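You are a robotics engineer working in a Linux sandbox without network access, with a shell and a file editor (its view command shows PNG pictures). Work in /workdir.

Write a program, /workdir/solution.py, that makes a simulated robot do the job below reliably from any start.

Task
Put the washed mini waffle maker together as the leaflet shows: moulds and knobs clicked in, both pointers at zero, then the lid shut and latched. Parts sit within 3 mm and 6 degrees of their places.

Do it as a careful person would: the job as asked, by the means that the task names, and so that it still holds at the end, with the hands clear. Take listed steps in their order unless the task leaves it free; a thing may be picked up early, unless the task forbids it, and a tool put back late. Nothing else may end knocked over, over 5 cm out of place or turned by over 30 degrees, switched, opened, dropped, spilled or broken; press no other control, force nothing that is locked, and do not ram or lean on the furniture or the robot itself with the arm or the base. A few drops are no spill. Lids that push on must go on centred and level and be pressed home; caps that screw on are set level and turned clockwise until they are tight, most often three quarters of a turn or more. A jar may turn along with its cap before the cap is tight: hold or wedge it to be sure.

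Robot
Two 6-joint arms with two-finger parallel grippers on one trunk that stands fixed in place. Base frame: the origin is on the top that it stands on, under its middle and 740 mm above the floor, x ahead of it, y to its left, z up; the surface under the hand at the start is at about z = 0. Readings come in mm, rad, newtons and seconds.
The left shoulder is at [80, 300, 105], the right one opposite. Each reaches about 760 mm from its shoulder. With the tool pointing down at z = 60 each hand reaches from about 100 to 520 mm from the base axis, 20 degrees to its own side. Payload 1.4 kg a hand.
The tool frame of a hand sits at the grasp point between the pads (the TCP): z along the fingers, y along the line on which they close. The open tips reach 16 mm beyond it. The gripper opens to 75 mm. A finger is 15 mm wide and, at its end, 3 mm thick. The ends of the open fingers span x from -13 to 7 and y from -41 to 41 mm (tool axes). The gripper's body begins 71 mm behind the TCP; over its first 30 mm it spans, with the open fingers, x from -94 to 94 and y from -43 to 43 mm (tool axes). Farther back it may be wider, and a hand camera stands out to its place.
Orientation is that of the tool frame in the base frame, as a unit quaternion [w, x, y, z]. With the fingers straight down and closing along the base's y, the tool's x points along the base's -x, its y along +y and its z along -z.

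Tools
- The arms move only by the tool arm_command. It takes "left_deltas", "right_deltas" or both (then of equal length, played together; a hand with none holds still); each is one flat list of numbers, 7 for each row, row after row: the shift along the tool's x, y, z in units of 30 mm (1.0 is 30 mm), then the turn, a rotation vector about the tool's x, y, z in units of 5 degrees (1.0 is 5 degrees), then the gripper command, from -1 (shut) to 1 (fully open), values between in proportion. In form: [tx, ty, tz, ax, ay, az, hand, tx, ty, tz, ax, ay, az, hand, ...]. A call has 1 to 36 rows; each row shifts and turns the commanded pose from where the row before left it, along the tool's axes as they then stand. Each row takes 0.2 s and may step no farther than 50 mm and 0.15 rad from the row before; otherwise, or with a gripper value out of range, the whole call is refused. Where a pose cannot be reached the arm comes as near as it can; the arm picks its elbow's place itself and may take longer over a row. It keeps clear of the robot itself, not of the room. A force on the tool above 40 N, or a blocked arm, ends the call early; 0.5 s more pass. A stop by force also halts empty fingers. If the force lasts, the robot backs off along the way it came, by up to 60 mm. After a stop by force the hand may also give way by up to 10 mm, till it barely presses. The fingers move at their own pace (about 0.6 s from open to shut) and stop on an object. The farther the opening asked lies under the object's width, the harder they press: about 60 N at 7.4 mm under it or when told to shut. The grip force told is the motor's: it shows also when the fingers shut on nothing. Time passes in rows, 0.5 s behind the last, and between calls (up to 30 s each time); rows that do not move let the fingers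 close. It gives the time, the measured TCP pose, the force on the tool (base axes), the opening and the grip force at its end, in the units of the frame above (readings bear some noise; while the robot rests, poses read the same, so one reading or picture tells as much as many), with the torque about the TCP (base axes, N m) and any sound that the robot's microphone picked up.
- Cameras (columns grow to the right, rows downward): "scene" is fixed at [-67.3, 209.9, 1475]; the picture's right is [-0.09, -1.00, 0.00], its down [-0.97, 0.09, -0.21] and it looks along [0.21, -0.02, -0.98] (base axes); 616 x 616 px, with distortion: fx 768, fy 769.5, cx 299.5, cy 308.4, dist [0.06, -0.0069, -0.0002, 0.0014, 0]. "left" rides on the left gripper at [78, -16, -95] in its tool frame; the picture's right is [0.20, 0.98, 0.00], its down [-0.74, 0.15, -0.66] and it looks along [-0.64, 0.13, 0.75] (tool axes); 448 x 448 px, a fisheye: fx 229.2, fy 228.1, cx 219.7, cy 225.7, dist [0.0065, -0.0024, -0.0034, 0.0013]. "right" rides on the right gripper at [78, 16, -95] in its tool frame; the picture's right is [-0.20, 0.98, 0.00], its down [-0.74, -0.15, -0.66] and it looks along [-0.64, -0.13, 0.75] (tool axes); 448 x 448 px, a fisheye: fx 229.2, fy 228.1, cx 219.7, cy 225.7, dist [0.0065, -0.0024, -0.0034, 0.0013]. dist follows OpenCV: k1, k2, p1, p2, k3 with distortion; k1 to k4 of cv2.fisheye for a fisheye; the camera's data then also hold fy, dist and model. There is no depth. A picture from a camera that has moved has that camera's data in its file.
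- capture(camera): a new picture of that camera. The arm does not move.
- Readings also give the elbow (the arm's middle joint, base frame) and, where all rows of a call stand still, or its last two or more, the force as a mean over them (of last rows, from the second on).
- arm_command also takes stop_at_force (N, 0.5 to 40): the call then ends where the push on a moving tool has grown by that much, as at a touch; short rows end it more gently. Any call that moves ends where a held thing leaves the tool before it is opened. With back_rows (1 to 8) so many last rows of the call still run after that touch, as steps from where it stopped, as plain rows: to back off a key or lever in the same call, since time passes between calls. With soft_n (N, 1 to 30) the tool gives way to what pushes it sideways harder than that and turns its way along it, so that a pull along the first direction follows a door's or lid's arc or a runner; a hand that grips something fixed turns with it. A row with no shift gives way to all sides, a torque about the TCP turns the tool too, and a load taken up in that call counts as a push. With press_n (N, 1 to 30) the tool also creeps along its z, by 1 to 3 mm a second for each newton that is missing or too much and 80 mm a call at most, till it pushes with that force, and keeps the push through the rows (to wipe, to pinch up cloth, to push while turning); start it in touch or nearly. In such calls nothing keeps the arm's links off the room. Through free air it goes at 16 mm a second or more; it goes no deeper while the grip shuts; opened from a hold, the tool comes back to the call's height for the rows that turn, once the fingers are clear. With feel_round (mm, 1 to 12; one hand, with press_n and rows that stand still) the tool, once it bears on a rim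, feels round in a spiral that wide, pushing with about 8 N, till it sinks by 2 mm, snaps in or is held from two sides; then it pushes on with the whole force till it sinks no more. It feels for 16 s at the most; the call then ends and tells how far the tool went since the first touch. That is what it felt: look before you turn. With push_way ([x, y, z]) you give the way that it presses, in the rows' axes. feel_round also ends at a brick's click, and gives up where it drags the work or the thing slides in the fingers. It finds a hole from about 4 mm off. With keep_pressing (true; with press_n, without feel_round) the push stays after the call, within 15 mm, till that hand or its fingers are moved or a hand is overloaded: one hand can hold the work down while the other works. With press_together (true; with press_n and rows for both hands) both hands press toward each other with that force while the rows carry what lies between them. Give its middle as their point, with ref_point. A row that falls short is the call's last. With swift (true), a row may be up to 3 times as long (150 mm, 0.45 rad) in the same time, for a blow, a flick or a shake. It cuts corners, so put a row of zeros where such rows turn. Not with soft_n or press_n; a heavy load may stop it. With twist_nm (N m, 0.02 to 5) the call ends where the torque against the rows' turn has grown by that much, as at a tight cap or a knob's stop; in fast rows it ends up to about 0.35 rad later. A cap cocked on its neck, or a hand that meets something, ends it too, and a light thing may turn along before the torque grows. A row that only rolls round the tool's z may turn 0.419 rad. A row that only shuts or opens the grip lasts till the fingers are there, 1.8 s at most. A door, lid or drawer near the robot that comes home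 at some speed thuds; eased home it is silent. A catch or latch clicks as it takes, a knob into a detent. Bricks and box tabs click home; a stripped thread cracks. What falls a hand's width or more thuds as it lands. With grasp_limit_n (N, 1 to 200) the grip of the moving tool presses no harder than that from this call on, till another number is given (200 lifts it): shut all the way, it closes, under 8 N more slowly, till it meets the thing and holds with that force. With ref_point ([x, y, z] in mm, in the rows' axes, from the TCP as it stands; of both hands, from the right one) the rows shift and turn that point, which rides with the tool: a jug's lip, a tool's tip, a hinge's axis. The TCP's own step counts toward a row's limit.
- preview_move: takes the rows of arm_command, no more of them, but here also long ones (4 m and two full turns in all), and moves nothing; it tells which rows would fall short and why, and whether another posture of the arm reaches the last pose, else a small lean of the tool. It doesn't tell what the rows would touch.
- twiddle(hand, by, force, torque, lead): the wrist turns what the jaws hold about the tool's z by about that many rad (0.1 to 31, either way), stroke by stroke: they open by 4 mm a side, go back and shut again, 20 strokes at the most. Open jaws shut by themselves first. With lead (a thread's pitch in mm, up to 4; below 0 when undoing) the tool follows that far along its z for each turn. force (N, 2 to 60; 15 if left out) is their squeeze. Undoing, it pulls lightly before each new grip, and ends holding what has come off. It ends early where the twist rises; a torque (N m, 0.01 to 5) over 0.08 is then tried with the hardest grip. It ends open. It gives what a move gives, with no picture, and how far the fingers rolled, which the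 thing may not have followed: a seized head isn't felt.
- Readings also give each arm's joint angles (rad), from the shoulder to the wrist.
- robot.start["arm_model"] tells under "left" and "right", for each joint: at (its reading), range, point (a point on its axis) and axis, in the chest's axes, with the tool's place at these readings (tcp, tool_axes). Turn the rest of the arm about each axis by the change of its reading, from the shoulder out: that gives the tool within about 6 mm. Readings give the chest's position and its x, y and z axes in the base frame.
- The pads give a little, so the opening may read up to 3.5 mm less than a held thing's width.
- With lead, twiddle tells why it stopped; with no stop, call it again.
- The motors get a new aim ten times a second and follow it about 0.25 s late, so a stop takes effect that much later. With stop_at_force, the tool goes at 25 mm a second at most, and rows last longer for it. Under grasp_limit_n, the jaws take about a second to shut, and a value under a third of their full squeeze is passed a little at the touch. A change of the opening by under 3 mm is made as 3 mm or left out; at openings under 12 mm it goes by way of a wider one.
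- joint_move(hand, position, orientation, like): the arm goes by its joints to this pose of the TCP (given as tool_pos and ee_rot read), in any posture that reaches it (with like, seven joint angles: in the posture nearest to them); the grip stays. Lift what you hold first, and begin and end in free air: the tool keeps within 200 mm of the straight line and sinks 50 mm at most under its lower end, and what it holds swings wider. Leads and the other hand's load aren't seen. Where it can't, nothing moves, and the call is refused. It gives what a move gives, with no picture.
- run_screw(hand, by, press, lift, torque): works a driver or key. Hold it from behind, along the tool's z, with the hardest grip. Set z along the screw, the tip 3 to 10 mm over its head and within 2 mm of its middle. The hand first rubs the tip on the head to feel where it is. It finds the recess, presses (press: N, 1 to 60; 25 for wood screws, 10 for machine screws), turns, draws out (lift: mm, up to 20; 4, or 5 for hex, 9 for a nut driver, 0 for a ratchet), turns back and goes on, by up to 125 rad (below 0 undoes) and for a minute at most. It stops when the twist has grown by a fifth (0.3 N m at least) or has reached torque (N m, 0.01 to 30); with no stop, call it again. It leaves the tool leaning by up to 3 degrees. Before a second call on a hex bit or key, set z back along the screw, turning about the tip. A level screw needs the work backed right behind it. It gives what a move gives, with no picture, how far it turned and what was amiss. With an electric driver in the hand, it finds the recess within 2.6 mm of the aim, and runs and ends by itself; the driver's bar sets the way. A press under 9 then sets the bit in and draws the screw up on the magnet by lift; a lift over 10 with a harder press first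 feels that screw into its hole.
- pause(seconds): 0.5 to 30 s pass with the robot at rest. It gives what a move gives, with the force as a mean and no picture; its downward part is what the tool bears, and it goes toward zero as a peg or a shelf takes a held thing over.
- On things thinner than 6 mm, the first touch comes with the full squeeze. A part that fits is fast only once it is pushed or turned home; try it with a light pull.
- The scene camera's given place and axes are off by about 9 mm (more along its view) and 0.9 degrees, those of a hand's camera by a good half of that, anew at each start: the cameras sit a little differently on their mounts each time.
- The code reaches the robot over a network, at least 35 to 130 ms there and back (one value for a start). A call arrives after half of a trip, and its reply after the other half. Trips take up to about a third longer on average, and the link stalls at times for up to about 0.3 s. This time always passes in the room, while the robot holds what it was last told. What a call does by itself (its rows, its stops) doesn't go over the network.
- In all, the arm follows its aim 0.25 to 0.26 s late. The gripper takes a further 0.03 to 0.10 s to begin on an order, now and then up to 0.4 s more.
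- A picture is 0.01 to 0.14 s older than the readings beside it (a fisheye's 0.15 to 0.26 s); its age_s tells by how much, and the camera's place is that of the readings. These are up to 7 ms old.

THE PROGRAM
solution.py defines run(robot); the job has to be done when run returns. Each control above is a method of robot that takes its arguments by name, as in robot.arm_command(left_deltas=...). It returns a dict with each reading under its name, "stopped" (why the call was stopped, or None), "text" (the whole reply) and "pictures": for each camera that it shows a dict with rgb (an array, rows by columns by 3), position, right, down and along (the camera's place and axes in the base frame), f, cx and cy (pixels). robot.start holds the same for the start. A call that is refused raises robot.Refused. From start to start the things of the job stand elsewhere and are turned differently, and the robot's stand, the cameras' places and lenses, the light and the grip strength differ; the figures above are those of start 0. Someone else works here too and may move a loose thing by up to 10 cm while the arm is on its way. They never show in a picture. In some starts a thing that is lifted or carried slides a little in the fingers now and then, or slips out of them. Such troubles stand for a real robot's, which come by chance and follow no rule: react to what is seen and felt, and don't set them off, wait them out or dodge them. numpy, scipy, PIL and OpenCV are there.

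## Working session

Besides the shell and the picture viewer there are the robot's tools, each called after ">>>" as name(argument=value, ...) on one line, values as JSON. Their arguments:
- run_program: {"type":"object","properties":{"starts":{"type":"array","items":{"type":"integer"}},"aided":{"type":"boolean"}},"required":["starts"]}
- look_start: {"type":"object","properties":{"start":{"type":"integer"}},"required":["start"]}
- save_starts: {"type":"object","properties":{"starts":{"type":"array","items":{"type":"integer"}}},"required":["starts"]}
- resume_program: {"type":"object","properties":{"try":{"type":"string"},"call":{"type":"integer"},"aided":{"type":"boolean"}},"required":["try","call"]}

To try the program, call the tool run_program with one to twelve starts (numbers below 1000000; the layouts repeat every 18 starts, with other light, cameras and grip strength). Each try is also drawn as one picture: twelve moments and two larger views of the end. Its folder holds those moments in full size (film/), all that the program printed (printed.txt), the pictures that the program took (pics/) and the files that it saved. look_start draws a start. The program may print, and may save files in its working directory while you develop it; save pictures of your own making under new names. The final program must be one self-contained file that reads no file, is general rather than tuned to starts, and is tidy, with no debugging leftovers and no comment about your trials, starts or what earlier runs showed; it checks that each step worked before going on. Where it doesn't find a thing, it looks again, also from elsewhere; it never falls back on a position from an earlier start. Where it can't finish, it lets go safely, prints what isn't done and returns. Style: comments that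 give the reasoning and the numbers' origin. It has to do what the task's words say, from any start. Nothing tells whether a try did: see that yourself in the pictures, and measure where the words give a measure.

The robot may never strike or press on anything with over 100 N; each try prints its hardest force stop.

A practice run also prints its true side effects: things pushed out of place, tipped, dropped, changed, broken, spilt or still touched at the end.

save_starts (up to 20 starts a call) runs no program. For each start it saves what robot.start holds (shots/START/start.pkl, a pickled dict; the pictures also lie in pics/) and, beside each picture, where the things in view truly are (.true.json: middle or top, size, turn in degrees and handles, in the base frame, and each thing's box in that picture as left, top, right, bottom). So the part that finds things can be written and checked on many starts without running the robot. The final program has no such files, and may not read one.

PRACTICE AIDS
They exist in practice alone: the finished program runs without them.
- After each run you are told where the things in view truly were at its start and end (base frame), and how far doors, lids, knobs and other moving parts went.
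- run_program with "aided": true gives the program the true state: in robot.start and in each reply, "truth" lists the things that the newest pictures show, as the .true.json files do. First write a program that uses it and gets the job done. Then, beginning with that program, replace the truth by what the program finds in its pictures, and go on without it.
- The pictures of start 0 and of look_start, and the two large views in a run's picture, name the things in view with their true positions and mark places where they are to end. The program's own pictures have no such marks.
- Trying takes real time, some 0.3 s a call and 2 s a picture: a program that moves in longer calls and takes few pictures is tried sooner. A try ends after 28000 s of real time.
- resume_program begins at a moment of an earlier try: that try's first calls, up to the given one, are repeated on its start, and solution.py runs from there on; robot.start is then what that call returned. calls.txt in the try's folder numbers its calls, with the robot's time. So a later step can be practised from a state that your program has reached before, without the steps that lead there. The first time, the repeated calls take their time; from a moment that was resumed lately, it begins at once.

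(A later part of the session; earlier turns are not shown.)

```bash
cd /workdir && sed -n 420,600p src/80_job.py; cat src/85_lid.py
```

```text
            arm.descend(q)

            def offset():
                return to_six(inv(maker @ plan.goal) @ arm.pose @ self.held.pose) * [1, 1, 1, 57, 57, 57]
            note("  down", offset())
            if offset()[2] > 7.5:       # the rim is 4 mm high, and the parts are guided to about 1.5
                raise Trouble("the %s stays %.0f mm over its seat" % (kind.name, offset()[2]))
            if not kind.clicks:
                break
            for force in (12, 20, 25, 30):
                if arm.snaps == snaps:
                    arm.press(force)
                    note("  press", force, offset(), arm.snaps - snaps)
            arm.ease_off()
            if arm.snaps > snaps:
                break
            arm.rise(HOVER)
        else:
            raise Trouble("the %s does not go into its seat" % kind.name)
        self.release(plan.width + 8)

    def release(self, opening):
        self.arm.grip(opening)
        self.held, self.releases = None, self.releases + 1
        self.arm.rise(25)

    def close_views(self, part):
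        """Views of a part in the maker, each with the part's seat as it shows there: the first from where
        the hand is, if that is over it, then from other sides."""
        arm, room = self.arm, self.room
        over = gap(arm.pose, room.maker @ part.pose) < 20
        for q in itertools.chain([None] * over, viewpoints(arm, room, (room.maker @ part.pose)[:3, 3], 3 - over)):
            if q is not None:
                self.go(q, opening=75)
            view = arm.look()
            yield view, self.locate(view) @ part.pose

    def lie_of(self, part):
        """How a steel part lies in its seat's frame, or None if it isn't seen there. The rim of a tilted
        part is only some two pixels off, so a doubtful view is followed by others."""
        poses, total, weight = lies(part.kind), 0, 1e-6
        for view, seat in self.close_views(part):
            scores, share = rim_light(view, inv(seat) @ view.camera, part.kind, poses)
            total, weight = total + scores * share, weight + share
            note("  lie", share, scores[0], scores[1:].max(), poses[1 + scores[1:].argmax()][:3, 3])
            if total[0] > 0.4 * weight and total[0] - total[1:].max() > 0.03:
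                return poses[0]
        # An empty seat scores under 0.3 for flat; for a tilted part, flat falls behind by 0.1 or more.
        if total[0] > 0.35 * weight and total[0] - total[1:].max() > -0.05 * weight:
            return poses[0]
        return poses[np.argmax(total)] if np.max(total) > 0.45 * max(weight, 1) else None

    def reading_of(self, knob):
        """How far a seated knob's pointer is from zero (degrees): the mean of two views if the first is not near it."""
        turns = []
        for view, seat in self.close_views(knob):
            turn = pointer_of(view, view.camera, seat)[0]
            fit = fit_part(view, knob.kind, seat @ spin(z=turn), sink=0.3)
            note("  reading", fit.share, fit.count, turn, to_six(inv(seat) @ fit.pose) * [1, 1, 1, 57, 57, 57])
            if fit.share > 0.5 and fit.count > 15:
                turns.append(yaw_of(inv(seat) @ fit.pose))
                if len(turns) == 2 or abs(turns[0]) < 2:
                    break
        if not turns:
            raise Trouble("the %s is not seen on its shaft" % knob.kind.name)
        return np.mean(turns)

    def true_up(self, part):
        """See that a knob points to zero, or that a steel part lies flat in its seat. If not, take hold
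        of it where it is and ease it there. A steel part that won't go in is taken out again."""
        arm, room, kind = self.arm, self.room, part.kind
        for tries_left in range(5, -1, -1):
            lie = spin(z=self.reading_of(part)) if kind.clicks else self.lie_of(part)
            if lie is not None and lie[2, 3] == 0 and abs(yaw_of(lie)) < 3 + 2 * (tries_left < 3):     # the task allows 6
                return
            here = part.pose if lie is None else part.pose @ flat(*lie[:2, 3], yaw_of(lie))
            plans = (plan_move(arm, room, Part(kind, room.maker @ here), part.pose, squeeze=squeeze) for squeeze in (0, 2, 4))
            plan = next((plan for plan in plans if plan.grip is not None), None)
            if plan is None:
                break
            if not kind.clicks:     # after a trouble it is then set aside, or looked for
                self.held, self.gripped = Part(kind, inv(plan.grip)), inv(plan.grip)
            self.pinch(here @ spin(z=plan.turn) @ plan.grip, plan.width, 10, 2 * GENTLE if kind.clicks else GENTLE)
            if lie is None or not tries_left:
                break
            # The seat's wall stops a tilted part, so it may be moved a little too far.
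            way = (room.maker @ part.pose - room.maker @ here)[:2, 3]
            arm.creep(way * max(1, 1.7 / (np.linalg.norm(way) + 1e-6)) * (not kind.clicks), -yaw_of(lie) * kind.clicks)
            self.release(plan.width + 8)
        raise Trouble("the %s does not sit right" % kind.name)

    def put_back(self):
        """Set the held part down on a free spot. It may have slid in the fingers, so the last stretch is felt."""
        arm, held = self.arm, Part(self.held.kind, self.gripped)
        spot = free_spot(arm, self.room, held, min(arm.width + 12, 75))
        if spot is None:
            raise Trouble("there is no room to set the %s down" % held.kind.name)
        note("set down at", spot[:2, 3])
        q = self.reach(spot)
        self.go(arm.above(q, 30), 2)
        if arm.width < held.kind.half[0]:
            raise Trouble("the %s has slipped from the fingers" % held.kind.name)
        arm.descend(arm.above(q, 10))
        arm.press(3, rows=8)
        note("  set", arm.pose[:3, 3] - spot[:3, 3])
        self.room.loose.append(Part(held.kind, spot @ held.pose, 1.0))
        self.release(min(arm.width + 12, 75))

    def recover(self):
        """After a trouble, get the hand free and empty. If a part has slipped out, look for it."""
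        arm, lost = self.arm, None
        if self.held is not None:
            arm.grip(0)
            if arm.width < self.held.kind.half[0]:
                lost, self.held = Part(self.held.kind, arm.pose @ self.held.pose), None
        if self.held is None:
            arm.grip(min(arm.width + 10, 75))
        if arm.pose[2, 3] < CRUISE - 15:
            arm.rise(25)
        else:
            arm.sync()
        if self.held is not None:
            self.put_back()
        if lost is not None:
            note("LOST at", lost.pose[:3, 3], carry(inv(self.room.maker), lost.pose[:3, 3]))
            for q in viewpoints(arm, self.room, np.r_[lost.pose[:2, 3], FLOOR], 2):
                self.go(q, opening=75)
                self.take_stock(arm.look(), fresh=True, stray=lost.kind)

    def install(self, kind, seat, placed=None):
        """Fill one seat, or check the part that has been placed in it, with further tries after a trouble."""
        troubled, self.arm.snags = False, []
        for _ in range(10):
            try:
                if troubled:
                    self.recover()
                troubled = False
                if placed is None:
                    if cramped(self.arm, self.room, kind, seat):
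                        self.clear_way()
                        self.make_room()
                    part, plan = self.choose(kind, seat)
                    if part is None:
                        break
                    note(kind.name, seat[:2, 3], "from", part.pose[:2, 3], "cost", plan.cost, "pitch", np.degrees(np.arccos(-plan.grip[2, 2])))
                    self.pick(part, plan)
                    self.put(plan)
                    placed = Part(kind, plan.goal)
                if kind is not MOULD:       # a mould that has snapped in can't sit wrong
                    self.true_up(placed)
                self.room.seated.append(placed)
                return
            except Trouble as trouble:
                print("Trying again:", trouble)
                note("TROUBLE", trouble)
                troubled, placed = True, placed if self.held is None else None
        raise Trouble("a %s could not be put into its seat" % kind.name)

    def empty_seats(self):
        return [(kind, seat) for kind, seat in SEATS if all(gap(seat, part.pose) > 5 for part in self.room.seated)]

    def assemble(self):
        """Fill the seats in the leaflet's order. Then look over the parts that merely stand in theirs, till
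        the fingers have had nothing to correct and so can't have upset any."""
        for kind, seat in self.empty_seats():
            self.install(kind, seat)
        for _ in range(3):
            releases = self.releases
            for part in [part for part in self.room.seated if not part.kind.clicks]:
                self.room.seated.remove(part)
                self.install(part.kind, part.pose, part)
            if self.releases == releases:
                break

    # ---- the lid and the latch

    def pinch(self, grip, width, play, force):
        """Take hold of the maker with the tool at this pose in its frame."""
        arm, room = self.arm, self.room
        self.go(arm.above(self.reach(room.maker @ grip), 35), 3, width + play)
        for _ in range(3):
            before = room.maker
            q = self.reach(self.locate(arm.look()) @ grip)
            if gap(before @ grip, room.maker @ grip) < 10:
                break
            self.go(arm.above(q, 35), 3)
        arm.settle(arm.above(q, 25), 1)
        if arm.descend(q)["stopped"]:
            raise Trouble("the fingers met something at the maker")
        arm.grip(0, 6, grasp_limit_n=force)
        note("pinch", arm.width, to_six(inv(room.maker @ grip) @ arm.pose) * [1, 1, 1, 57, 57, 57])
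        if not -4 < arm.width - width < 9:      # pads that stand askew read wider
            raise Trouble("the fingers closed to %.1f mm on the maker, not to %d" % (arm.width, width))

    def locate(self, view):
        """The maker's pose from a close view; if it isn't where it was, it is searched for."""
        room = self.room
        maker = self.sight_knobs(view) if room.lid else self.sight_maker(view)
        if maker is None and room.lid:
            raise Trouble("the knobs of the shut maker are not where they were")
        if maker is None:
            maker = room.maker = self.find_maker(view)
        return maker

    def sight_knobs(self, view):
        """The maker's pose from its two knobs, which the shut lid doesn't hide, or None."""
        room = self.room
        knobs = [part for part in room.seated if part.kind.period == 360]
        span = gap(knobs[0].pose, knobs[1].pose)

        def sights(pose):
            marks = np.vstack([moved(knob.pose, part_sight(view, view.camera, knob.kind, pose @ knob.pose)[2])
                               for knob in knobs])
            return [(view, view.camera, marks)]

        # One knob, which may be all that the fingers leave in view, confirms the maker where it was.
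        fit = Fit(sights, room.maker, (6, 6, 1.5, 0.3, 0.3, 1.5), (6, 4, 3, 2, 2))
        note("  knobs", fit.share, fit.count, to_six(inv(room.maker) @ fit.pose) * [1, 1, 1, 57, 57, 57])
        if fit.share < 0.6 or fit.count < 20:
            spots = [pose[:3, 3] for kind, pose, _ in candidates(view, knobs[0].pose[2, 3]) if kind is TIMER]
            guesses = [flat(*(a + b)[:2] / 2, np.degrees(np.arctan2(b[0] - a[0], a[1] - b[1]))) @ shift(-knobs[0].pose[0, 3])
                       for a, b in itertools.permutations(spots, 2) if a[1] > b[1] and abs(np.linalg.norm(a - b) - span) < 6]
            fit = max((Fit(sights, guess, (6, 6, 1.5, 0.3, 0.3, 4), (6, 4, 3, 2, 2)) for guess in guesses + [room.maker]),
                      key=lambda fit: fit.count)
            note("  knobs", fit.share, fit.count, len(guesses), to_six(inv(room.maker) @ fit.pose) * [1, 1, 1, 57, 57, 57])
            if fit.share < 0.5 or fit.count < 35:
                return None
        room.maker = flat(*fit.pose[:2, 3], yaw_of(fit.pose))
        return fit.pose

    def clear_way(self):
        """Move aside the loose parts that the pull on the maker would hem in."""
        room = self.room
        for _ in range(6):
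            part = next((part for part in room.loose if part.weight > SURE and room.in_the_way(part)), None)
            if part is None:
                return
            part = self.inspect(part)
            if part and room.in_the_way(part) and not self.move_aside(part, lambda there: True):
                return

    def make_room(self):
        """Draw the maker from the wall by its handle, and square it to the wall, till the hand has room."""
        arm, room = self.arm, self.room
        for _ in range(2):
            if not room.pull():
                return
            self.pinch(handle_grasp(*plan_lid(arm, room)[0]), 42, 18, 2 * LID_GRIP)
            start, before = arm.pose, room.maker
            # The wrist gives way by some 6 mm before the maker follows.
            goals = [shift(y=-6) @ room.drawn() @ handle_grasp(0, 4, skew) for skew in range(0, 27, 2)]
            goal = next((goal for goal in goals if arm.joints(goal, 0.04) is not None), goals[-1])
            for trail in arm.follow(arm.line(start, goal, 6.0), 5, 45):
                note("  pull", trail, arm.pose[:3, 3] - start[:3, 3], arm.force)
                # The maker trails its handle like a cart, so the way across turns it.
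                x, y = carry(inv(before), [start[:3, 3], arm.pose[:3, 3]]).T[:2]
                room.maker = before @ flat(0, y[1] - y[0], np.degrees((x[0] - x[1]) / y[0]))
            self.let_go(60)
            arm.rise(35)
            self.locate(arm.look())
            room.pulled += before[1, 3] - room.maker[1, 3]

    def swing_lid(self):
        arm, room = self.arm, self.room
        way = plan_lid(arm, room)
        if way[-1, 0] < 150:
            raise Trouble("the hand has no room to shut the lid")
        self.pinch(handle_grasp(*way[0]), 42, 18, LID_GRIP)
        note("lid to", way[-1], way[:, 1].min(), way[:, 1].max(), way[:, 2].max())
        # Pads that stand askew twist the handle, so they squeeze less there.
        for trail in arm.follow([self.reach(room.maker @ handle_grasp(*step), -0.03) for step in way[1:]], 10,
                                force=np.interp(way[1:, 2], (0, 5), (LID_GRIP, 10))):
            x, y, z = carry(inv(room.maker @ HINGE) @ arm.pose, (-1, 0, 6))
            note("  lid", trail, "a", (np.degrees(np.arctan2(z, -y)) + 97.4) % 360 - 90, "r", np.hypot(y, z) - 194.9, "x", x, arm.force, arm.width)
            room.lid = 180.0 * (y > 0)      # where it falls if it gets away
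            if arm.width < 30:
                raise Trouble("the handle slipped from the fingers")
        if way[-1, 0] > 174:
            arm.press(5, rows=8)
            arm.grip(60)
        else:
            self.let_go(60)
        arm.rise(35)

    def look_at_front(self):
        """Find the maker by its knobs, and see whether the lid hides the base's seats."""
        room = self.room
        for place, heading in (((-140, 10, 130), 80), ((-150, -20, 150), 45), ((-180, -30, 170), 20)):
            view = self.look_from(carry(room.maker, place), yaw_of(room.maker) + heading, 10)
            if view and self.sight_knobs(view) is not None:
                room.lid = 180.0 if self.sight_maker(view) is None else 0.0
                return
        raise Trouble("the maker's knobs are not to be seen")

    def lift_flap(self):
        """Raise the latch's flap by its sides, till the fingers would meet the lid."""
        arm, room = self.arm, self.room
        # Near its own foot the arm has no room for the camera behind the fingers, unless it turns aside.
        choice = first_clear(arm, room, flap_grasp, (0, 55), itertools.product((0, -8, -16, -24, -30), (25, 32, 18)), 42)
        note("flap", choice)
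        self.pinch(flap_grasp(self.flap, *choice), 30, 12, 30)
        angles = np.arange(56, self.flap, -8)[::-1]
        for trail in arm.follow([self.reach(room.maker @ flap_grasp(angle, *choice)) for angle in angles], 4, 55):
            x, y, z = carry(inv(room.maker @ LATCH) @ arm.pose, (2, 0, 10))
            note("  flap", trail, "a", np.degrees(np.arctan2(z, -x)) - 4.6, "r", np.hypot(x, z) - 25.1, "y", y, arm.force, arm.width)
            if arm.width < 24:
                raise Trouble("the latch's flap slipped from the fingers")
            self.flap = max(np.degrees(np.arctan2(z, -x)) - 5, 0)
        self.let_go(44)
        arm.rise(30)

    def push_flap(self):
        """Push the flap upright with the side of the shut fingers. Its catch resists over the last
        8 degrees, so the fingers aim beyond upright and the push grows till it clicks."""
        arm, room = self.arm, self.room
        choice = first_clear(arm, room, flap_push, (40, 90), itertools.product((90, -90, -70, 70, -50, 50), (14, 22)), 0)
        first = shift(-7) @ flap_push(40, *choice)
        self.go(arm.above(self.reach(room.maker @ first), 35), 3, 0)
        q = self.reach(self.locate(arm.look()) @ first)
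        arm.settle(arm.above(q, 25), 1.5)
        arm.descend(q)
        clicks = arm.clicks
        for trail in arm.follow([self.reach(room.maker @ flap_push(angle, *choice)) for angle in range(40, 90, 8)], 3, 45):
            note("  push", trail, carry(inv(room.maker) @ arm.pose @ inv(flap_push(90, *choice)), (-118, 0, 77)), arm.force)
        # Each joint's command now gains by what that joint lacks, some 1.5 N a call, so the soft wrist keeps its lean.
        beyond = self.reach(room.maker @ shift(10) @ flap_push(90, *choice))
        for _ in range(30):
            home = arm.clicks > clicks          # one more push takes it right home
            arm.move(list(np.linspace(arm.q_aim, arm.q_aim + 0.7 * (beyond - arm.q), 4)[1:]))
            note("  lean", carry(inv(room.maker) @ arm.pose @ inv(flap_push(90, *choice)), (-118, 0, 77)), np.degrees(np.arcsin((inv(room.maker) @ arm.pose)[0, 2])), arm.force)
            if home or np.linalg.norm(arm.force) > 34 or gap(arm.pose, arm.model(beyond)) < 1.5:    # the robot stops at 40 N
                break
        resisted = np.linalg.norm(arm.force) > 10
        self.let_go(0)
        self.latched = arm.clicks > clicks
        self.flap = 80.0 if self.latched or resisted else 0.0       # else it wasn't in the way
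        arm.slide(room.maker[:3, 0] * -20, 3)
        arm.rise(30)
        if not self.latched:
            raise Trouble("the latch did not click")

    def close(self):
        """Shut the lid and latch it; each round begins with what the last look has shown."""
        room, troubled = self.room, False
        for _ in range(7):
            try:
                if troubled:
                    self.recover()
                    self.look_at_front()
                troubled = False
                if not room.lid:
                    if plan_lid(self.arm, room)[-1, 0] < 178:
                        self.make_room()
                    self.swing_lid()
                    self.look_at_front()
                elif self.flap < 35:
                    self.lift_flap()
                else:
                    self.push_flap()
                    return
            except Trouble as trouble:
                print("Trying again:", trouble)
                note("TROUBLE", trouble)
                troubled = True
        raise Trouble("the lid could not be shut and latched")

    # ---- the end

    def withdraw(self):
        """Let go of anything held, and take the hand away from the maker."""
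        self.recover()
        self.go(self.reach(tool_down((*(self.arm.foot + [250, -130]), 150), -25, 15)), opening=75)

    def undone(self):
        missing = [kind.name for kind, _ in self.empty_seats()]
        return (["%s (%d) not seated" % (name, missing.count(name)) for name in dict.fromkeys(missing)] +
                ["lid not shut"] * (not self.room.lid) + ["lid not latched"] * (not self.latched))


def run(robot):
    job = Job(robot)
    for steps in ((job.explore, job.assemble, job.close), (job.withdraw,)):
        try:
            for step in steps:
                step()
        except Trouble as trouble:
            print("Stopped:", trouble)
    print("Not done: " + ", ".join(job.undone()) if job.undone() else "Done: all parts seated, lid shut and latched.")
```

```bash
cd /workdir && cat src/60_room.py src/70_plan.py
```

```text
# --------------------------------------------------------------------------- the room
# The hand as points with a radius, in the tool's axes. The radii hold a margin that grows with the
# distance from the fingertips, which is all that the camera guides.

# Sections of a finger: z, x of its sloping front edge (the back edge is at 7), thickness, margin.
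SECTIONS = np.array([(-64, -85, 28, 5), (-47, -85, 28, 5), (-35, -51, 19, 4), (-24, -41, 14, 3), (-12, -30, 8, 2),
                     (-3, -21, 6, 1), (6, -13, 4.5, 0), (16, -3, 3, 0)])
FINGER = np.array([(x, y, z, margin) for z in np.r_[16:-30:-5, -35, -41, -47, -64]
                   for front, thick, margin in [[np.interp(z, SECTIONS[:, 0], column) for column in SECTIONS.T[1:]]]
                   for x in np.linspace(front, 7, int((7 - front) / (8 + 2 * margin)) + 2) for y in (0, thick)])
PALM = np.array([(x, y, z, 6) for x in (-94, -60, -26, 8) for y in (-43, 0, 43) for z in (-62, -82)] +
                [(-44, 0, z, 36) for z in (-100, -130, -160)] +         # the roll joint's housing
                [(85, -16, -95, 23), (50, -16, -95, 18)])               # the camera and its stalk
TABLE = solid(np.eye(4), (-900, 900), (-900, 900), (-99, 0))
WALL_ROOM = 158.0           # from the maker's middle: what the hand needs to ease the lid home
MOST_PULL = 38.0            # the maker may not end 50 mm from where it stood


def hinged(angle):
    """How the lid has moved, in the maker's frame, when it is raised by this angle (180 is shut)."""
    return HINGE @ spin(x=-angle) @ inv(HINGE)


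def arm_points(arm, q, opening):
    """Points (x, y, z, radius) of the hand and of the wrist, whose motor stands out 90 mm."""
    pose, axes, points = arm.kin.chain(q + arm.offsets)
    finger = FINGER + [0, opening / 2, 0, 0]
    hand = np.vstack([finger, finger * [1, -1, 1, 1], PALM])
    middle = points[5] + axes[5] * ((points[4] - points[5]) @ axes[5])
    ring = [middle + 90 * axes[4] + 32 * (np.cos(a) * axes[3] + np.sin(a) * np.cross(axes[4], axes[3]))
            for a in np.arange(8) * np.pi / 4]
    places = np.vstack([carry(pose, hand[:, :3]), ring, points[3], (points[2] + points[3]) / 2])
    return np.column_stack([carry(arm.base, places), np.r_[hand[:, 3], [6] * 8, 48, 40]])


class Room:
    """What is known of the surroundings, to keep the arm clear of them."""

    def __init__(self, foot):
        self.maker, self.lid = None, 0.0
        self.loose, self.seated = [], []        # in the base frame and in the maker's
        self.rightmost = np.inf                 # right of all parts lie other people's things
        self.gap = None                         # the middle of the gap between the leaflets
        self.wall = None                        # y of the side wall
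        self.pulled = 0.0                       # how far the maker has been drawn from it
        # The robot's mast, the right arm at rest, and the plate and the housing of the left arm's foot.
        self.fixed = [solid(np.eye(4), (-50, 50), (-50, 50), (0, 400), 50),
                      solid(shift(y=-foot[1]), (0, 500), (-60, 60), (90, 450)),
                      solid(shift(*foot), (-35, 35), (-100, 100), (0, 5)),
                      solid(shift(*foot), (-40, 40), (-40, 40), (0, 110), 40)]

    def add_wall(self, y, slope):
        self.wall = y
        self.fixed.append(solid(flat(self.maker[0, 3], y, np.degrees(slope)), (-900, 900), (-2, 300), (0, 900)))

    def add_leaflets(self, x, left_end, right_start):
        """Two leaflets on deep stands, in one plane with a gap between."""
        self.gap = np.array([x, (left_end + right_start) / 2])
        for ys in ((left_end - 4, 900), (-900, right_start + 4)):
            self.fixed.append(solid(shift(x) @ spin(y=LEAN), (-5, 250), ys, (-140, 305)))

    def maker_solids(self, lid=None):
        pose, turned = self.maker, self.maker @ hinged(self.lid if lid is None else lid)
        return [solid(pose, (-151, 104), (-77, 77), (0, 38), 10),           # the base
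                solid(pose, (-90, 98), (-105, -78), (20, 56)),              # the hinge
                solid(turned, (-102, 102), (-260.5, -105), (2, 36), 10),
                solid(turned, (-112, -100), (-198, -169), (29, 35)),        # the lid's tab
                solid(turned, (-21, 21), (-294, -258), (20, 33)),           # its handle
                solid(pose, (-147, -113), (-15, 15), (38, 54))]             # the latch

    def overhangs(self, part):
        """Whether the open lid's tab or handle would catch a part as it is lifted off the table."""
        return not part.on_maker and distances(np.array(self.maker_solids()[3:5]), part.outline() + [0, 0, 30]).min() < 6

    def pull(self):
        """How far the maker may yet be drawn from the wall, to give the hand room."""
        length = min(WALL_ROOM - (self.wall - self.maker[1, 3]), MOST_PULL - self.pulled)
        return length * (length > 5)

    def drawn(self, share=1.0):
        """The maker's pose after this share of the pull, which also squares it to the wall."""
        return shift(y=-share * self.pull()) @ self.maker @ spin(z=-share * max(yaw_of(self.maker), 0) * (self.pull() > 0))

    def in_the_way(self, part):
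        """Whether the pull would bring the lid or its handle so near to a part that no finger fits between."""
        solids, rim = np.array(self.maker_solids()), part.outline() + [0, 0, 25]
        now, *later = (distances(solids, carry(self.maker @ inv(self.drawn(share)), rim)).min() for share in (0, 0.5, 1))
        return not part.on_maker and min(later) < np.clip(now - 3, 5, 18)

    def standing(self):
        """All but the loose parts."""
        if self.maker is None:
            return np.array(self.fixed)
        seated = [part.solid(self.maker @ hinged(self.lid if part.pose[1, 3] < HINGE[1, 3] else 0))
                  for part in self.seated]
        return np.array(self.fixed + self.maker_solids() + seated)

    def things(self, without=None):
        loose = [part.solid() for part in self.loose if part is not without and part.weight > SURE]
        return np.vstack([self.standing(), *loose])

    def solids(self, without=None):
        return np.vstack([TABLE, self.things(without)])


def clearance(arm, q, opening, solids, held=None):
    """Least distance of the arm, and of the part in its fingers, from the solids and from its own
    shoulder, less the margins."""
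    points = arm_points(arm, q, opening)
    if held is not None:
        outline = carry(arm.model(q), held.outline())
        points = np.vstack([points, np.column_stack([outline, np.zeros(len(outline))])])
    return min((distances(solids, points[:, :3]) - points[:, 3]).min(), arm.leeway(q) - 3)


# --------------------------------------------------------------------------- planning

SEAT_Z = 37.0               # a seated part's underside
TIP = shift(2, 0, 16)       # the middle of the fingertips' ends, in the tool's axes
FINGERTIP = np.array([(x, y, z) for z in range(16, -12, -1) for x in (z - 19, 7) for y in (0, 5.4 - 0.15 * z)])
# The leaflet's steps 2 to 6. Far seats come first, so that parts don't hide them from the camera.
SEATS = ([(MOULD, shift(35 * x, 35 * y, SEAT_Z)) for x, y in CORNERS] +
         [(MOULD, LID_SEATS @ shift(35 * x, 35 * y, SEAT_Z)) for x, y in CORNERS] +
         [(TROUGH, shift(84 * x, 0, SEAT_Z)) for x in (1, -1)] +
         [(CUP, shift(84 * x, 57.8 * y, SEAT_Z)) for y in (-1, 1) for x in (-y, y)] +
         [(HEAT, shift(-130, 46.6, SEAT_Z + 1)), (TIMER, shift(-130, -46.6, SEAT_Z + 1))])
PITCHES = (5, 10, 0, 15, -5, 20, -10, 24, -15, 28, -20)
HOVER = 15.0                # height of the last look before a descent
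ROOMY = 5.0                 # more clearance than this is worth nothing


def grasp(heading, pitch):
    """The tool's pose in a part's frame. The fingertips stay 6 mm over the underside, since
    the seats' rims come up to 4."""
    tips = 6 + 5 * abs(np.sin(np.radians(pitch)))
    return tool_down((0, 0, tips), heading, pitch) @ inv(TIP)


def posture_cost(arm, pose, opening, solids, leeway=0.0):
    """How cramped it is to settle over a pose and go down to it; inf if that can't be done, or only
    with less than this leeway at the shoulder."""
    if any(gap(pose, snag) < 12 and np.linalg.norm(to_six(inv(snag) @ pose)[3:]) < 0.35 for snag in arm.snags):
        return np.inf
    q = arm.joints(pose, 0.1)
    least = -1 if q is None else clearance(arm, q, opening, solids)
    if least <= 0:
        return np.inf
    back = arm.above(q, HOVER) - arm.sides(q) * (BACK_OFF - DEAD_BAND)
    least, near = min(least, clearance(arm, back, opening, solids) + 3), min(arm.leeway(q), arm.leeway(back))
    if least <= 0 or near < leeway or arm.kin.room(back) < 0.05:
        return np.inf
    return 4 * max(ROOMY - least, 0) + 4 * max(25 - near, 0) + 3 * abs(q[5]) + 40 * max(0.2 - arm.kin.room(q), 0)


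class Plan:
    """A way to take a part to its seat: the grasp, and the part's poses at both ends. A part that
    looks the same after a turn may be turned so at either end."""

    def __init__(self, cost=np.inf, grip=None, width=0.0, turn=0.0, goal=None):
        self.cost, self.grip, self.width, self.turn, self.goal = cost, grip, width, turn, goal


def grasps(kind):
    """The ways to hold a part: cost, grasp, and the part's width between the pads."""
    # A mould takes a hard push, under which a slanting hand would slide off forward.
    for pitch in (pitch for pitch in PITCHES if kind is not MOULD or pitch <= 20):
        for heading in {180: (0, 90), 360: range(0, 360, 10)}.get(kind.period, (0,)):
            # The camera looks down by 49 degrees less the pitch; a flat view measures badly.
            yield abs(pitch - 5) * 0.4 + max(pitch - 20, 0), grasp(heading, pitch), 2 * kind.half[int(heading != 90)]


def best_turn(arm, kind, pose, grip, opening, solids):
    """The least posture cost among the turns that leave a part looking the same, and that turn."""
    return min((posture_cost(arm, pose @ spin(z=turn) @ grip, opening, solids, 12), turn)
               for turn in range(0, 360, kind.period or 15))


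def plan_move(arm, room, part, seat, instead_of=None, squeeze=0.0):
    """The best plan for a part and a seat. With squeeze (mm) the hand may use up that much of its margins."""
    kind, solids, best = part.kind, room.solids(without=instead_of), Plan()
    solids[:, 12:15] -= squeeze
    for cost, grip, width in () if room.overhangs(part) else grasps(kind):
        if cost < best.cost:
            take, turn = best_turn(arm, kind, part.pose, grip, min(width + 12, 75), solids)
            if cost + take < best.cost:
                put, goal = best_turn(arm, kind, room.maker @ seat, grip, width + 8, solids)
                if cost + take + put < best.cost:
                    best = Plan(cost + take + put, grip, width, turn, seat @ spin(z=goal))
    return best


def cramped(arm, room, kind, seat):
    """Whether the wall leaves no grasp that sets a part into this seat with a good view of it."""
    solids = np.vstack([TABLE, room.standing()])
    return not any(best_turn(arm, kind, room.maker @ seat, grip, width + 8, solids)[0] < np.inf
                   for cost, grip, width in grasps(kind) if cost < 7)


def polar(arm, place):
    """Distance and direction of a place from the arm's foot."""
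    x, y = place[:2] - arm.foot
    return np.hypot(x, y), np.degrees(np.arctan2(y, x))


def viewpoints(arm, room, place, count):
    """Up to so many joint angles from which the camera sees a place well, past the open fingers,
    each from another side; best first."""
    solids, (radius, azimuth) = room.solids(), polar(arm, place)
    aim = carry(flat(*arm.foot, azimuth), (max(radius, 165), 0, 0))     # the hand can't come nearer to its foot
    blockers, rolls = room.standing(), []
    for short, swing, pitch in itertools.product((0, 50, 100, 160), (0, -35, 35, -70, 70, -100, 100), (5, 20, -15)):
        pose = flat(*aim[:2], azimuth + swing, place[2]) @ tool_down((-short - 10, 0, 70 + short / 3), 0, pitch)
        q = arm.joints(pose)
        if (q is not None and all(abs(q[5] - roll) > 0.8 for roll in rolls) and
                min(clearance(arm, at, 75, solids) for at in (q, arm.backed(q))) > 8 and arm.leeway(q) > 25 and
                not hidden(blockers, carry(pose, arm.mount[:3, 3]), place[None] + [0, 0, 20])[0]):
            yield q
            rolls.append(q[5])
            if len(rolls) == count:
                return


class Hold:
    """A way to get hold of a part on the table: the tool's pose, the opening that it comes with, and
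    the width that the fingers then shut on (None if they don't). The pads may square the part to a new pose."""

    def __init__(self, cost, pose, opening, width, squared):
        self.cost, self.pose, self.opening, self.width, self.squared = cost, pose, opening, width, squared


def pokes(mould, azimuth):
    """Ways to put the shut fingertips into a mould's hollow. Leaning far, they tend to ride up over its rim."""
    for (x, y), lean, roll in itertools.product([(0, 0)] + CORNERS, range(-36, 55, 6), (0, 45, -45, 90, -90)):
        tip = tool_down(carry(mould.pose, (10 * x, 10 * y, 10)), azimuth, lean)
        yield Hold(abs(lean) + 15 * abs(x), tip @ spin(z=roll) @ inv(TIP), 0, None, mould.pose)


def dips(part, azimuth):
    """Ways to dip one finger 7 mm into a trough or a cup. Opened by 20, the fingers then pinch its wall.
    Opened wider, the one finger only hooks it, but reaches up to 30 mm nearer to the foot."""
    kind = part.kind
    for lean, swing, roll in itertools.product(range(-36, 37, 6), (0, 30, -30), range(-105, 106, 15)):
        turn = tool_down((0, 0, 0), azimuth + swing - yaw_of(part.pose), lean) @ spin(z=roll)
        along_wall = abs(turn[2, 1]) < 0.2 and (kind.round or abs(turn[0, 1]) > 0.95)
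        for side, opening in itertools.product((1, -1), (20, 36, 60)[not along_wall:]):
            finger = (FINGERTIP + [0, opening / 2, 0]) * [1, side, 1]
            inner, outer = carry(turn, finger), carry(turn, finger * [1, -1, 1])
            tips = inner[inner[:, 2] < inner[:, 2].min() + 7]
            middle, play = (tips.max(0) + tips.min(0)) / 2, kind.half - 1.2 - np.ptp(tips, axis=0)[:2] / 2
            for end in () if play.min() < 0.5 + kind.round else (0,) if kind.round else (0, 1, -1):
                place = [0, end * (play[1] - 2), kind.height - 3.5] - middle
                if distances(part.solid()[None], carry(part.pose, outer + place)).min() > 4:
                    yield Hold(abs(lean) + abs(swing) / 10 + 15 * abs(end) + 2 * opening - 20,
                               part.pose @ shift(*place) @ turn, opening, 0 if opening == 20 else None, part.pose)


def pinches(part):
    """Ways to pinch a small part from outside. A trough may be pinched askew and off its middle, as
    long as the pads, 24 mm wide, stay short of its end: on a corner they would squeeze it out."""
    kind = part.kind
    spots = ([(0, heading, 0) for heading in range(0, 360, 15)] if kind.round else
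             [(side * (20 - abs(askew) / 2), heading, askew)
              for side, heading, askew in itertools.product((0, 1, -1), (90, 270), range(-32, 33, 8))])
    for (y, heading, askew), pitch, tilt in itertools.product(spots, range(-36, 43, 6), (0, 10, -10)):
        opening = 2 * kind.half[0] / np.cos(np.radians(askew)) + 24 * abs(np.tan(np.radians(askew))) + 12
        higher = max(opening / 2 * abs(np.sin(np.radians(tilt))) - 3, -1.5)     # for the lower finger's sake
        spot = part.pose @ shift(0, y) @ spin(z=askew)
        yield Hold(abs(pitch) + 2 * abs(askew) + 2 * abs(tilt) + abs(y) / 3,
                   spot @ shift(z=higher) @ spin(z=heading) @ spin(x=tilt) @ grasp(0, pitch),
                   opening, 2 * kind.half[0], spot @ shift(0, -y))


def holds(arm, room, part, to_lift=False):
    """The best ways to get hold of a part that no grasp suits. Since it needn't fit a seat, the hand
    may lean far, but the maker must not hide the part from the camera."""
    azimuth, options = polar(arm, part.pose[:3, 3])[1], [] if part.kind is MOULD else list(pinches(part))
    if not to_lift and part.kind.period != 360:
        options += (pokes if part.kind is MOULD else dips)(part, azimuth)
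    solids, blockers, good = room.solids(without=part), np.array(room.maker_solids()), []
    rim = part.outline() + [0, 0, part.kind.height]
    for hold in sorted(options, key=lambda hold: hold.cost):
        if len(good) >= 25 and hold.cost > good[0].cost:
            break
        unseen = hidden(blockers, carry(hold.pose, arm.mount[:3, 3]) + [0, 0, 22], rim).mean()
        hold.cost += np.inf if unseen > 0.5 else 80 * unseen + posture_cost(arm, hold.pose, hold.opening, solids)
        good = sorted(good + [hold] * int(hold.cost < np.inf), key=lambda hold: hold.cost)
    return good[:25]


def plan_drag(arm, room, part, good):
    """The shortest way to slide a part to where good(part) holds: the hold and the shift; or None.
    A part that is hemmed in close to the foot is drawn just a little way out, where there are more
    ways to take it."""
    others, things, ways = room.solids(without=part), room.things(without=part), holds(arm, room, part)
    radius, azimuth = polar(arm, part.pose[:3, 3])
    rim = part.outline() + [0, 0, part.kind.height / 2]
    now = min(distances(things, rim).min(), 4) - 0.5
    swings = sorted(range(-165, 181, 15), key=abs)
    whole = [(length, swing, False) for length in range(40, 241, 25) for swing in swings]
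    short = [(length, swing, True) for length in (45, 35, 25) for swing in swings[:7] if radius < 125]
    for length, swing, any_place in whole + short:
        heading = np.radians(azimuth + swing + 180 * (radius > 300))
        way = length * np.array([np.cos(heading), np.sin(heading), 0])
        shares = np.linspace(0, 1, length // 15 + 1)[1:]
        x, y, _ = part.pose[:3, 3] + way
        if (not (any_place or 160 < polar(arm, np.array([x, y]))[0] < 500) or y < room.rightmost - 10 or
                distances(things, rim + way).min() < 12 or
                min(distances(things, rim + way * share).min() for share in shares) < now or
                part.kind.round and room.in_the_way(Part(part.kind, shift(*way) @ part.pose))):
            continue
        for hold in ways:
            if all(posture_cost(arm, shift(*way * share) @ hold.pose, hold.opening, others) < np.inf for share in shares):
                if any_place or good(Part(part.kind, shift(*way) @ hold.squared)):
                    return hold, way
                break
    return None


def free_spot(arm, room, held, opening, without=None):
    """A pose of the tool at which the held part stands on a free and handy spot of the table, or None."""
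    solids, things = room.solids(without), room.things(without)
    for space, radius, azimuth in itertools.product((30, 18, 8), (300, 350, 250, 400, 200, 450), range(-10, -76, -8)):
        options = []
        for yaw in range(0, 360, 15):
            there = Part(held.kind, flat(*arm.foot, azimuth) @ flat(radius, 0, yaw))
            if (there.pose[1, 3] > room.rightmost - 10 and not room.in_the_way(there) and
                    distances(things, there.outline() + [0, 0, 5]).min() > space):
                options.append((posture_cost(arm, there.pose @ inv(held.pose), opening, solids), yaw, there.pose))
        if options and min(options)[0] < 30:
            return min(options)[2] @ inv(held.pose)
    return None


def handle_grasp(angle, pitch, skew=0.0):
    """The tool's pose in the maker's frame when it pinches the sides of the lid's handle, which
    swivels between the pads as the lid rises by angle."""
    return hinged(angle) @ shift(0, -285, 26) @ spin(z=-skew) @ tool_down((0, 0, 0), 90, pitch + angle) @ shift(1, 0, -6)


def plan_lid(arm, room):
    """Angle, pitch and skew of handle_grasp along the lid's way, as far as the hand has room.
    High up the wrist can't point straight down, so the pads have to stand askew on the handle;
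    the pitches are chosen, by dynamic programming, to keep that skew small."""
    ways = {4: (0.0, [])}
    for angle in np.r_[0:169:6, 172, 175, 177, 179, 180]:
        solids, longer = np.array(room.fixed + room.maker_solids(angle)[:-2]), {}
        for pitch in range(-28, 45, 2 if angle > 160 else 4):
            options = [(cost + (pitch - before) ** 2, way) for before, (cost, way) in ways.items() if abs(pitch - before) <= 8]
            for skew in range(0, 27, 2) if options else ():
                q = arm.joints(room.maker @ handle_grasp(angle, pitch, skew), 0.04)
                if q is not None:
                    if clearance(arm, q, 42, solids) > (-5 if angle > 160 else 2):
                        longer[pitch] = (min(options)[0] + skew ** 2, min(options)[1] + [(angle, pitch, skew)])
                    break
        if not longer:
            break
        ways = longer
    way = np.array(min(ways.values())[1], float).reshape(-1, 3)
    if not len(way):
        raise Trouble("the fingers have no room at the lid's handle")
    way[1:, 2] = gaussian_filter1d(maximum_filter1d(way[:, 2], 3), 1.0)[1:]
    return way


def flap_grasp(angle, heading, pitch):
    """The tool's pose in the maker's frame when its tips pinch the sides of the latch's flap."""
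    return tool_down(carry(LATCH @ spin(y=angle), (-25, 0, 2)), heading, pitch) @ shift(-2, 0, -10)


def flap_push(angle, heading, tilt):
    """The tool's pose when the side of the shut fingers, 10 mm above their ends, lies against the
    flap's outer corner."""
    turn = spin(y=-tilt) @ tool_down((0, 0, 0), heading) @ shift(-2, 0, -6)
    section = carry(turn, [(x, y, 6) for x in (-13, 7) for y in (-4.5, 4.5)])
    return shift(*carry(LATCH @ spin(y=angle), (-30.5, 0, -1.5)) - [section[:, 0].max(), 0, 0]) @ turn


def first_clear(arm, room, pose_of, angles, choices, opening):
    """The first of the choices with which the arm has room at all these angles of the flap."""
    solids = np.array([TABLE] + room.fixed + room.maker_solids()[:-1] +
                      [part.solid(room.maker) for part in room.seated if part.kind.period == 360])
    for choice in choices:
        path = [arm.joints(room.maker @ pose_of(angle, *choice)) for angle in angles]
        if all(q is not None and clearance(arm, q, opening, solids) > -1.5 and arm.leeway(q) > 20 for q in path):
            return choice
    raise Trouble("the hand has no room at the latch")
```

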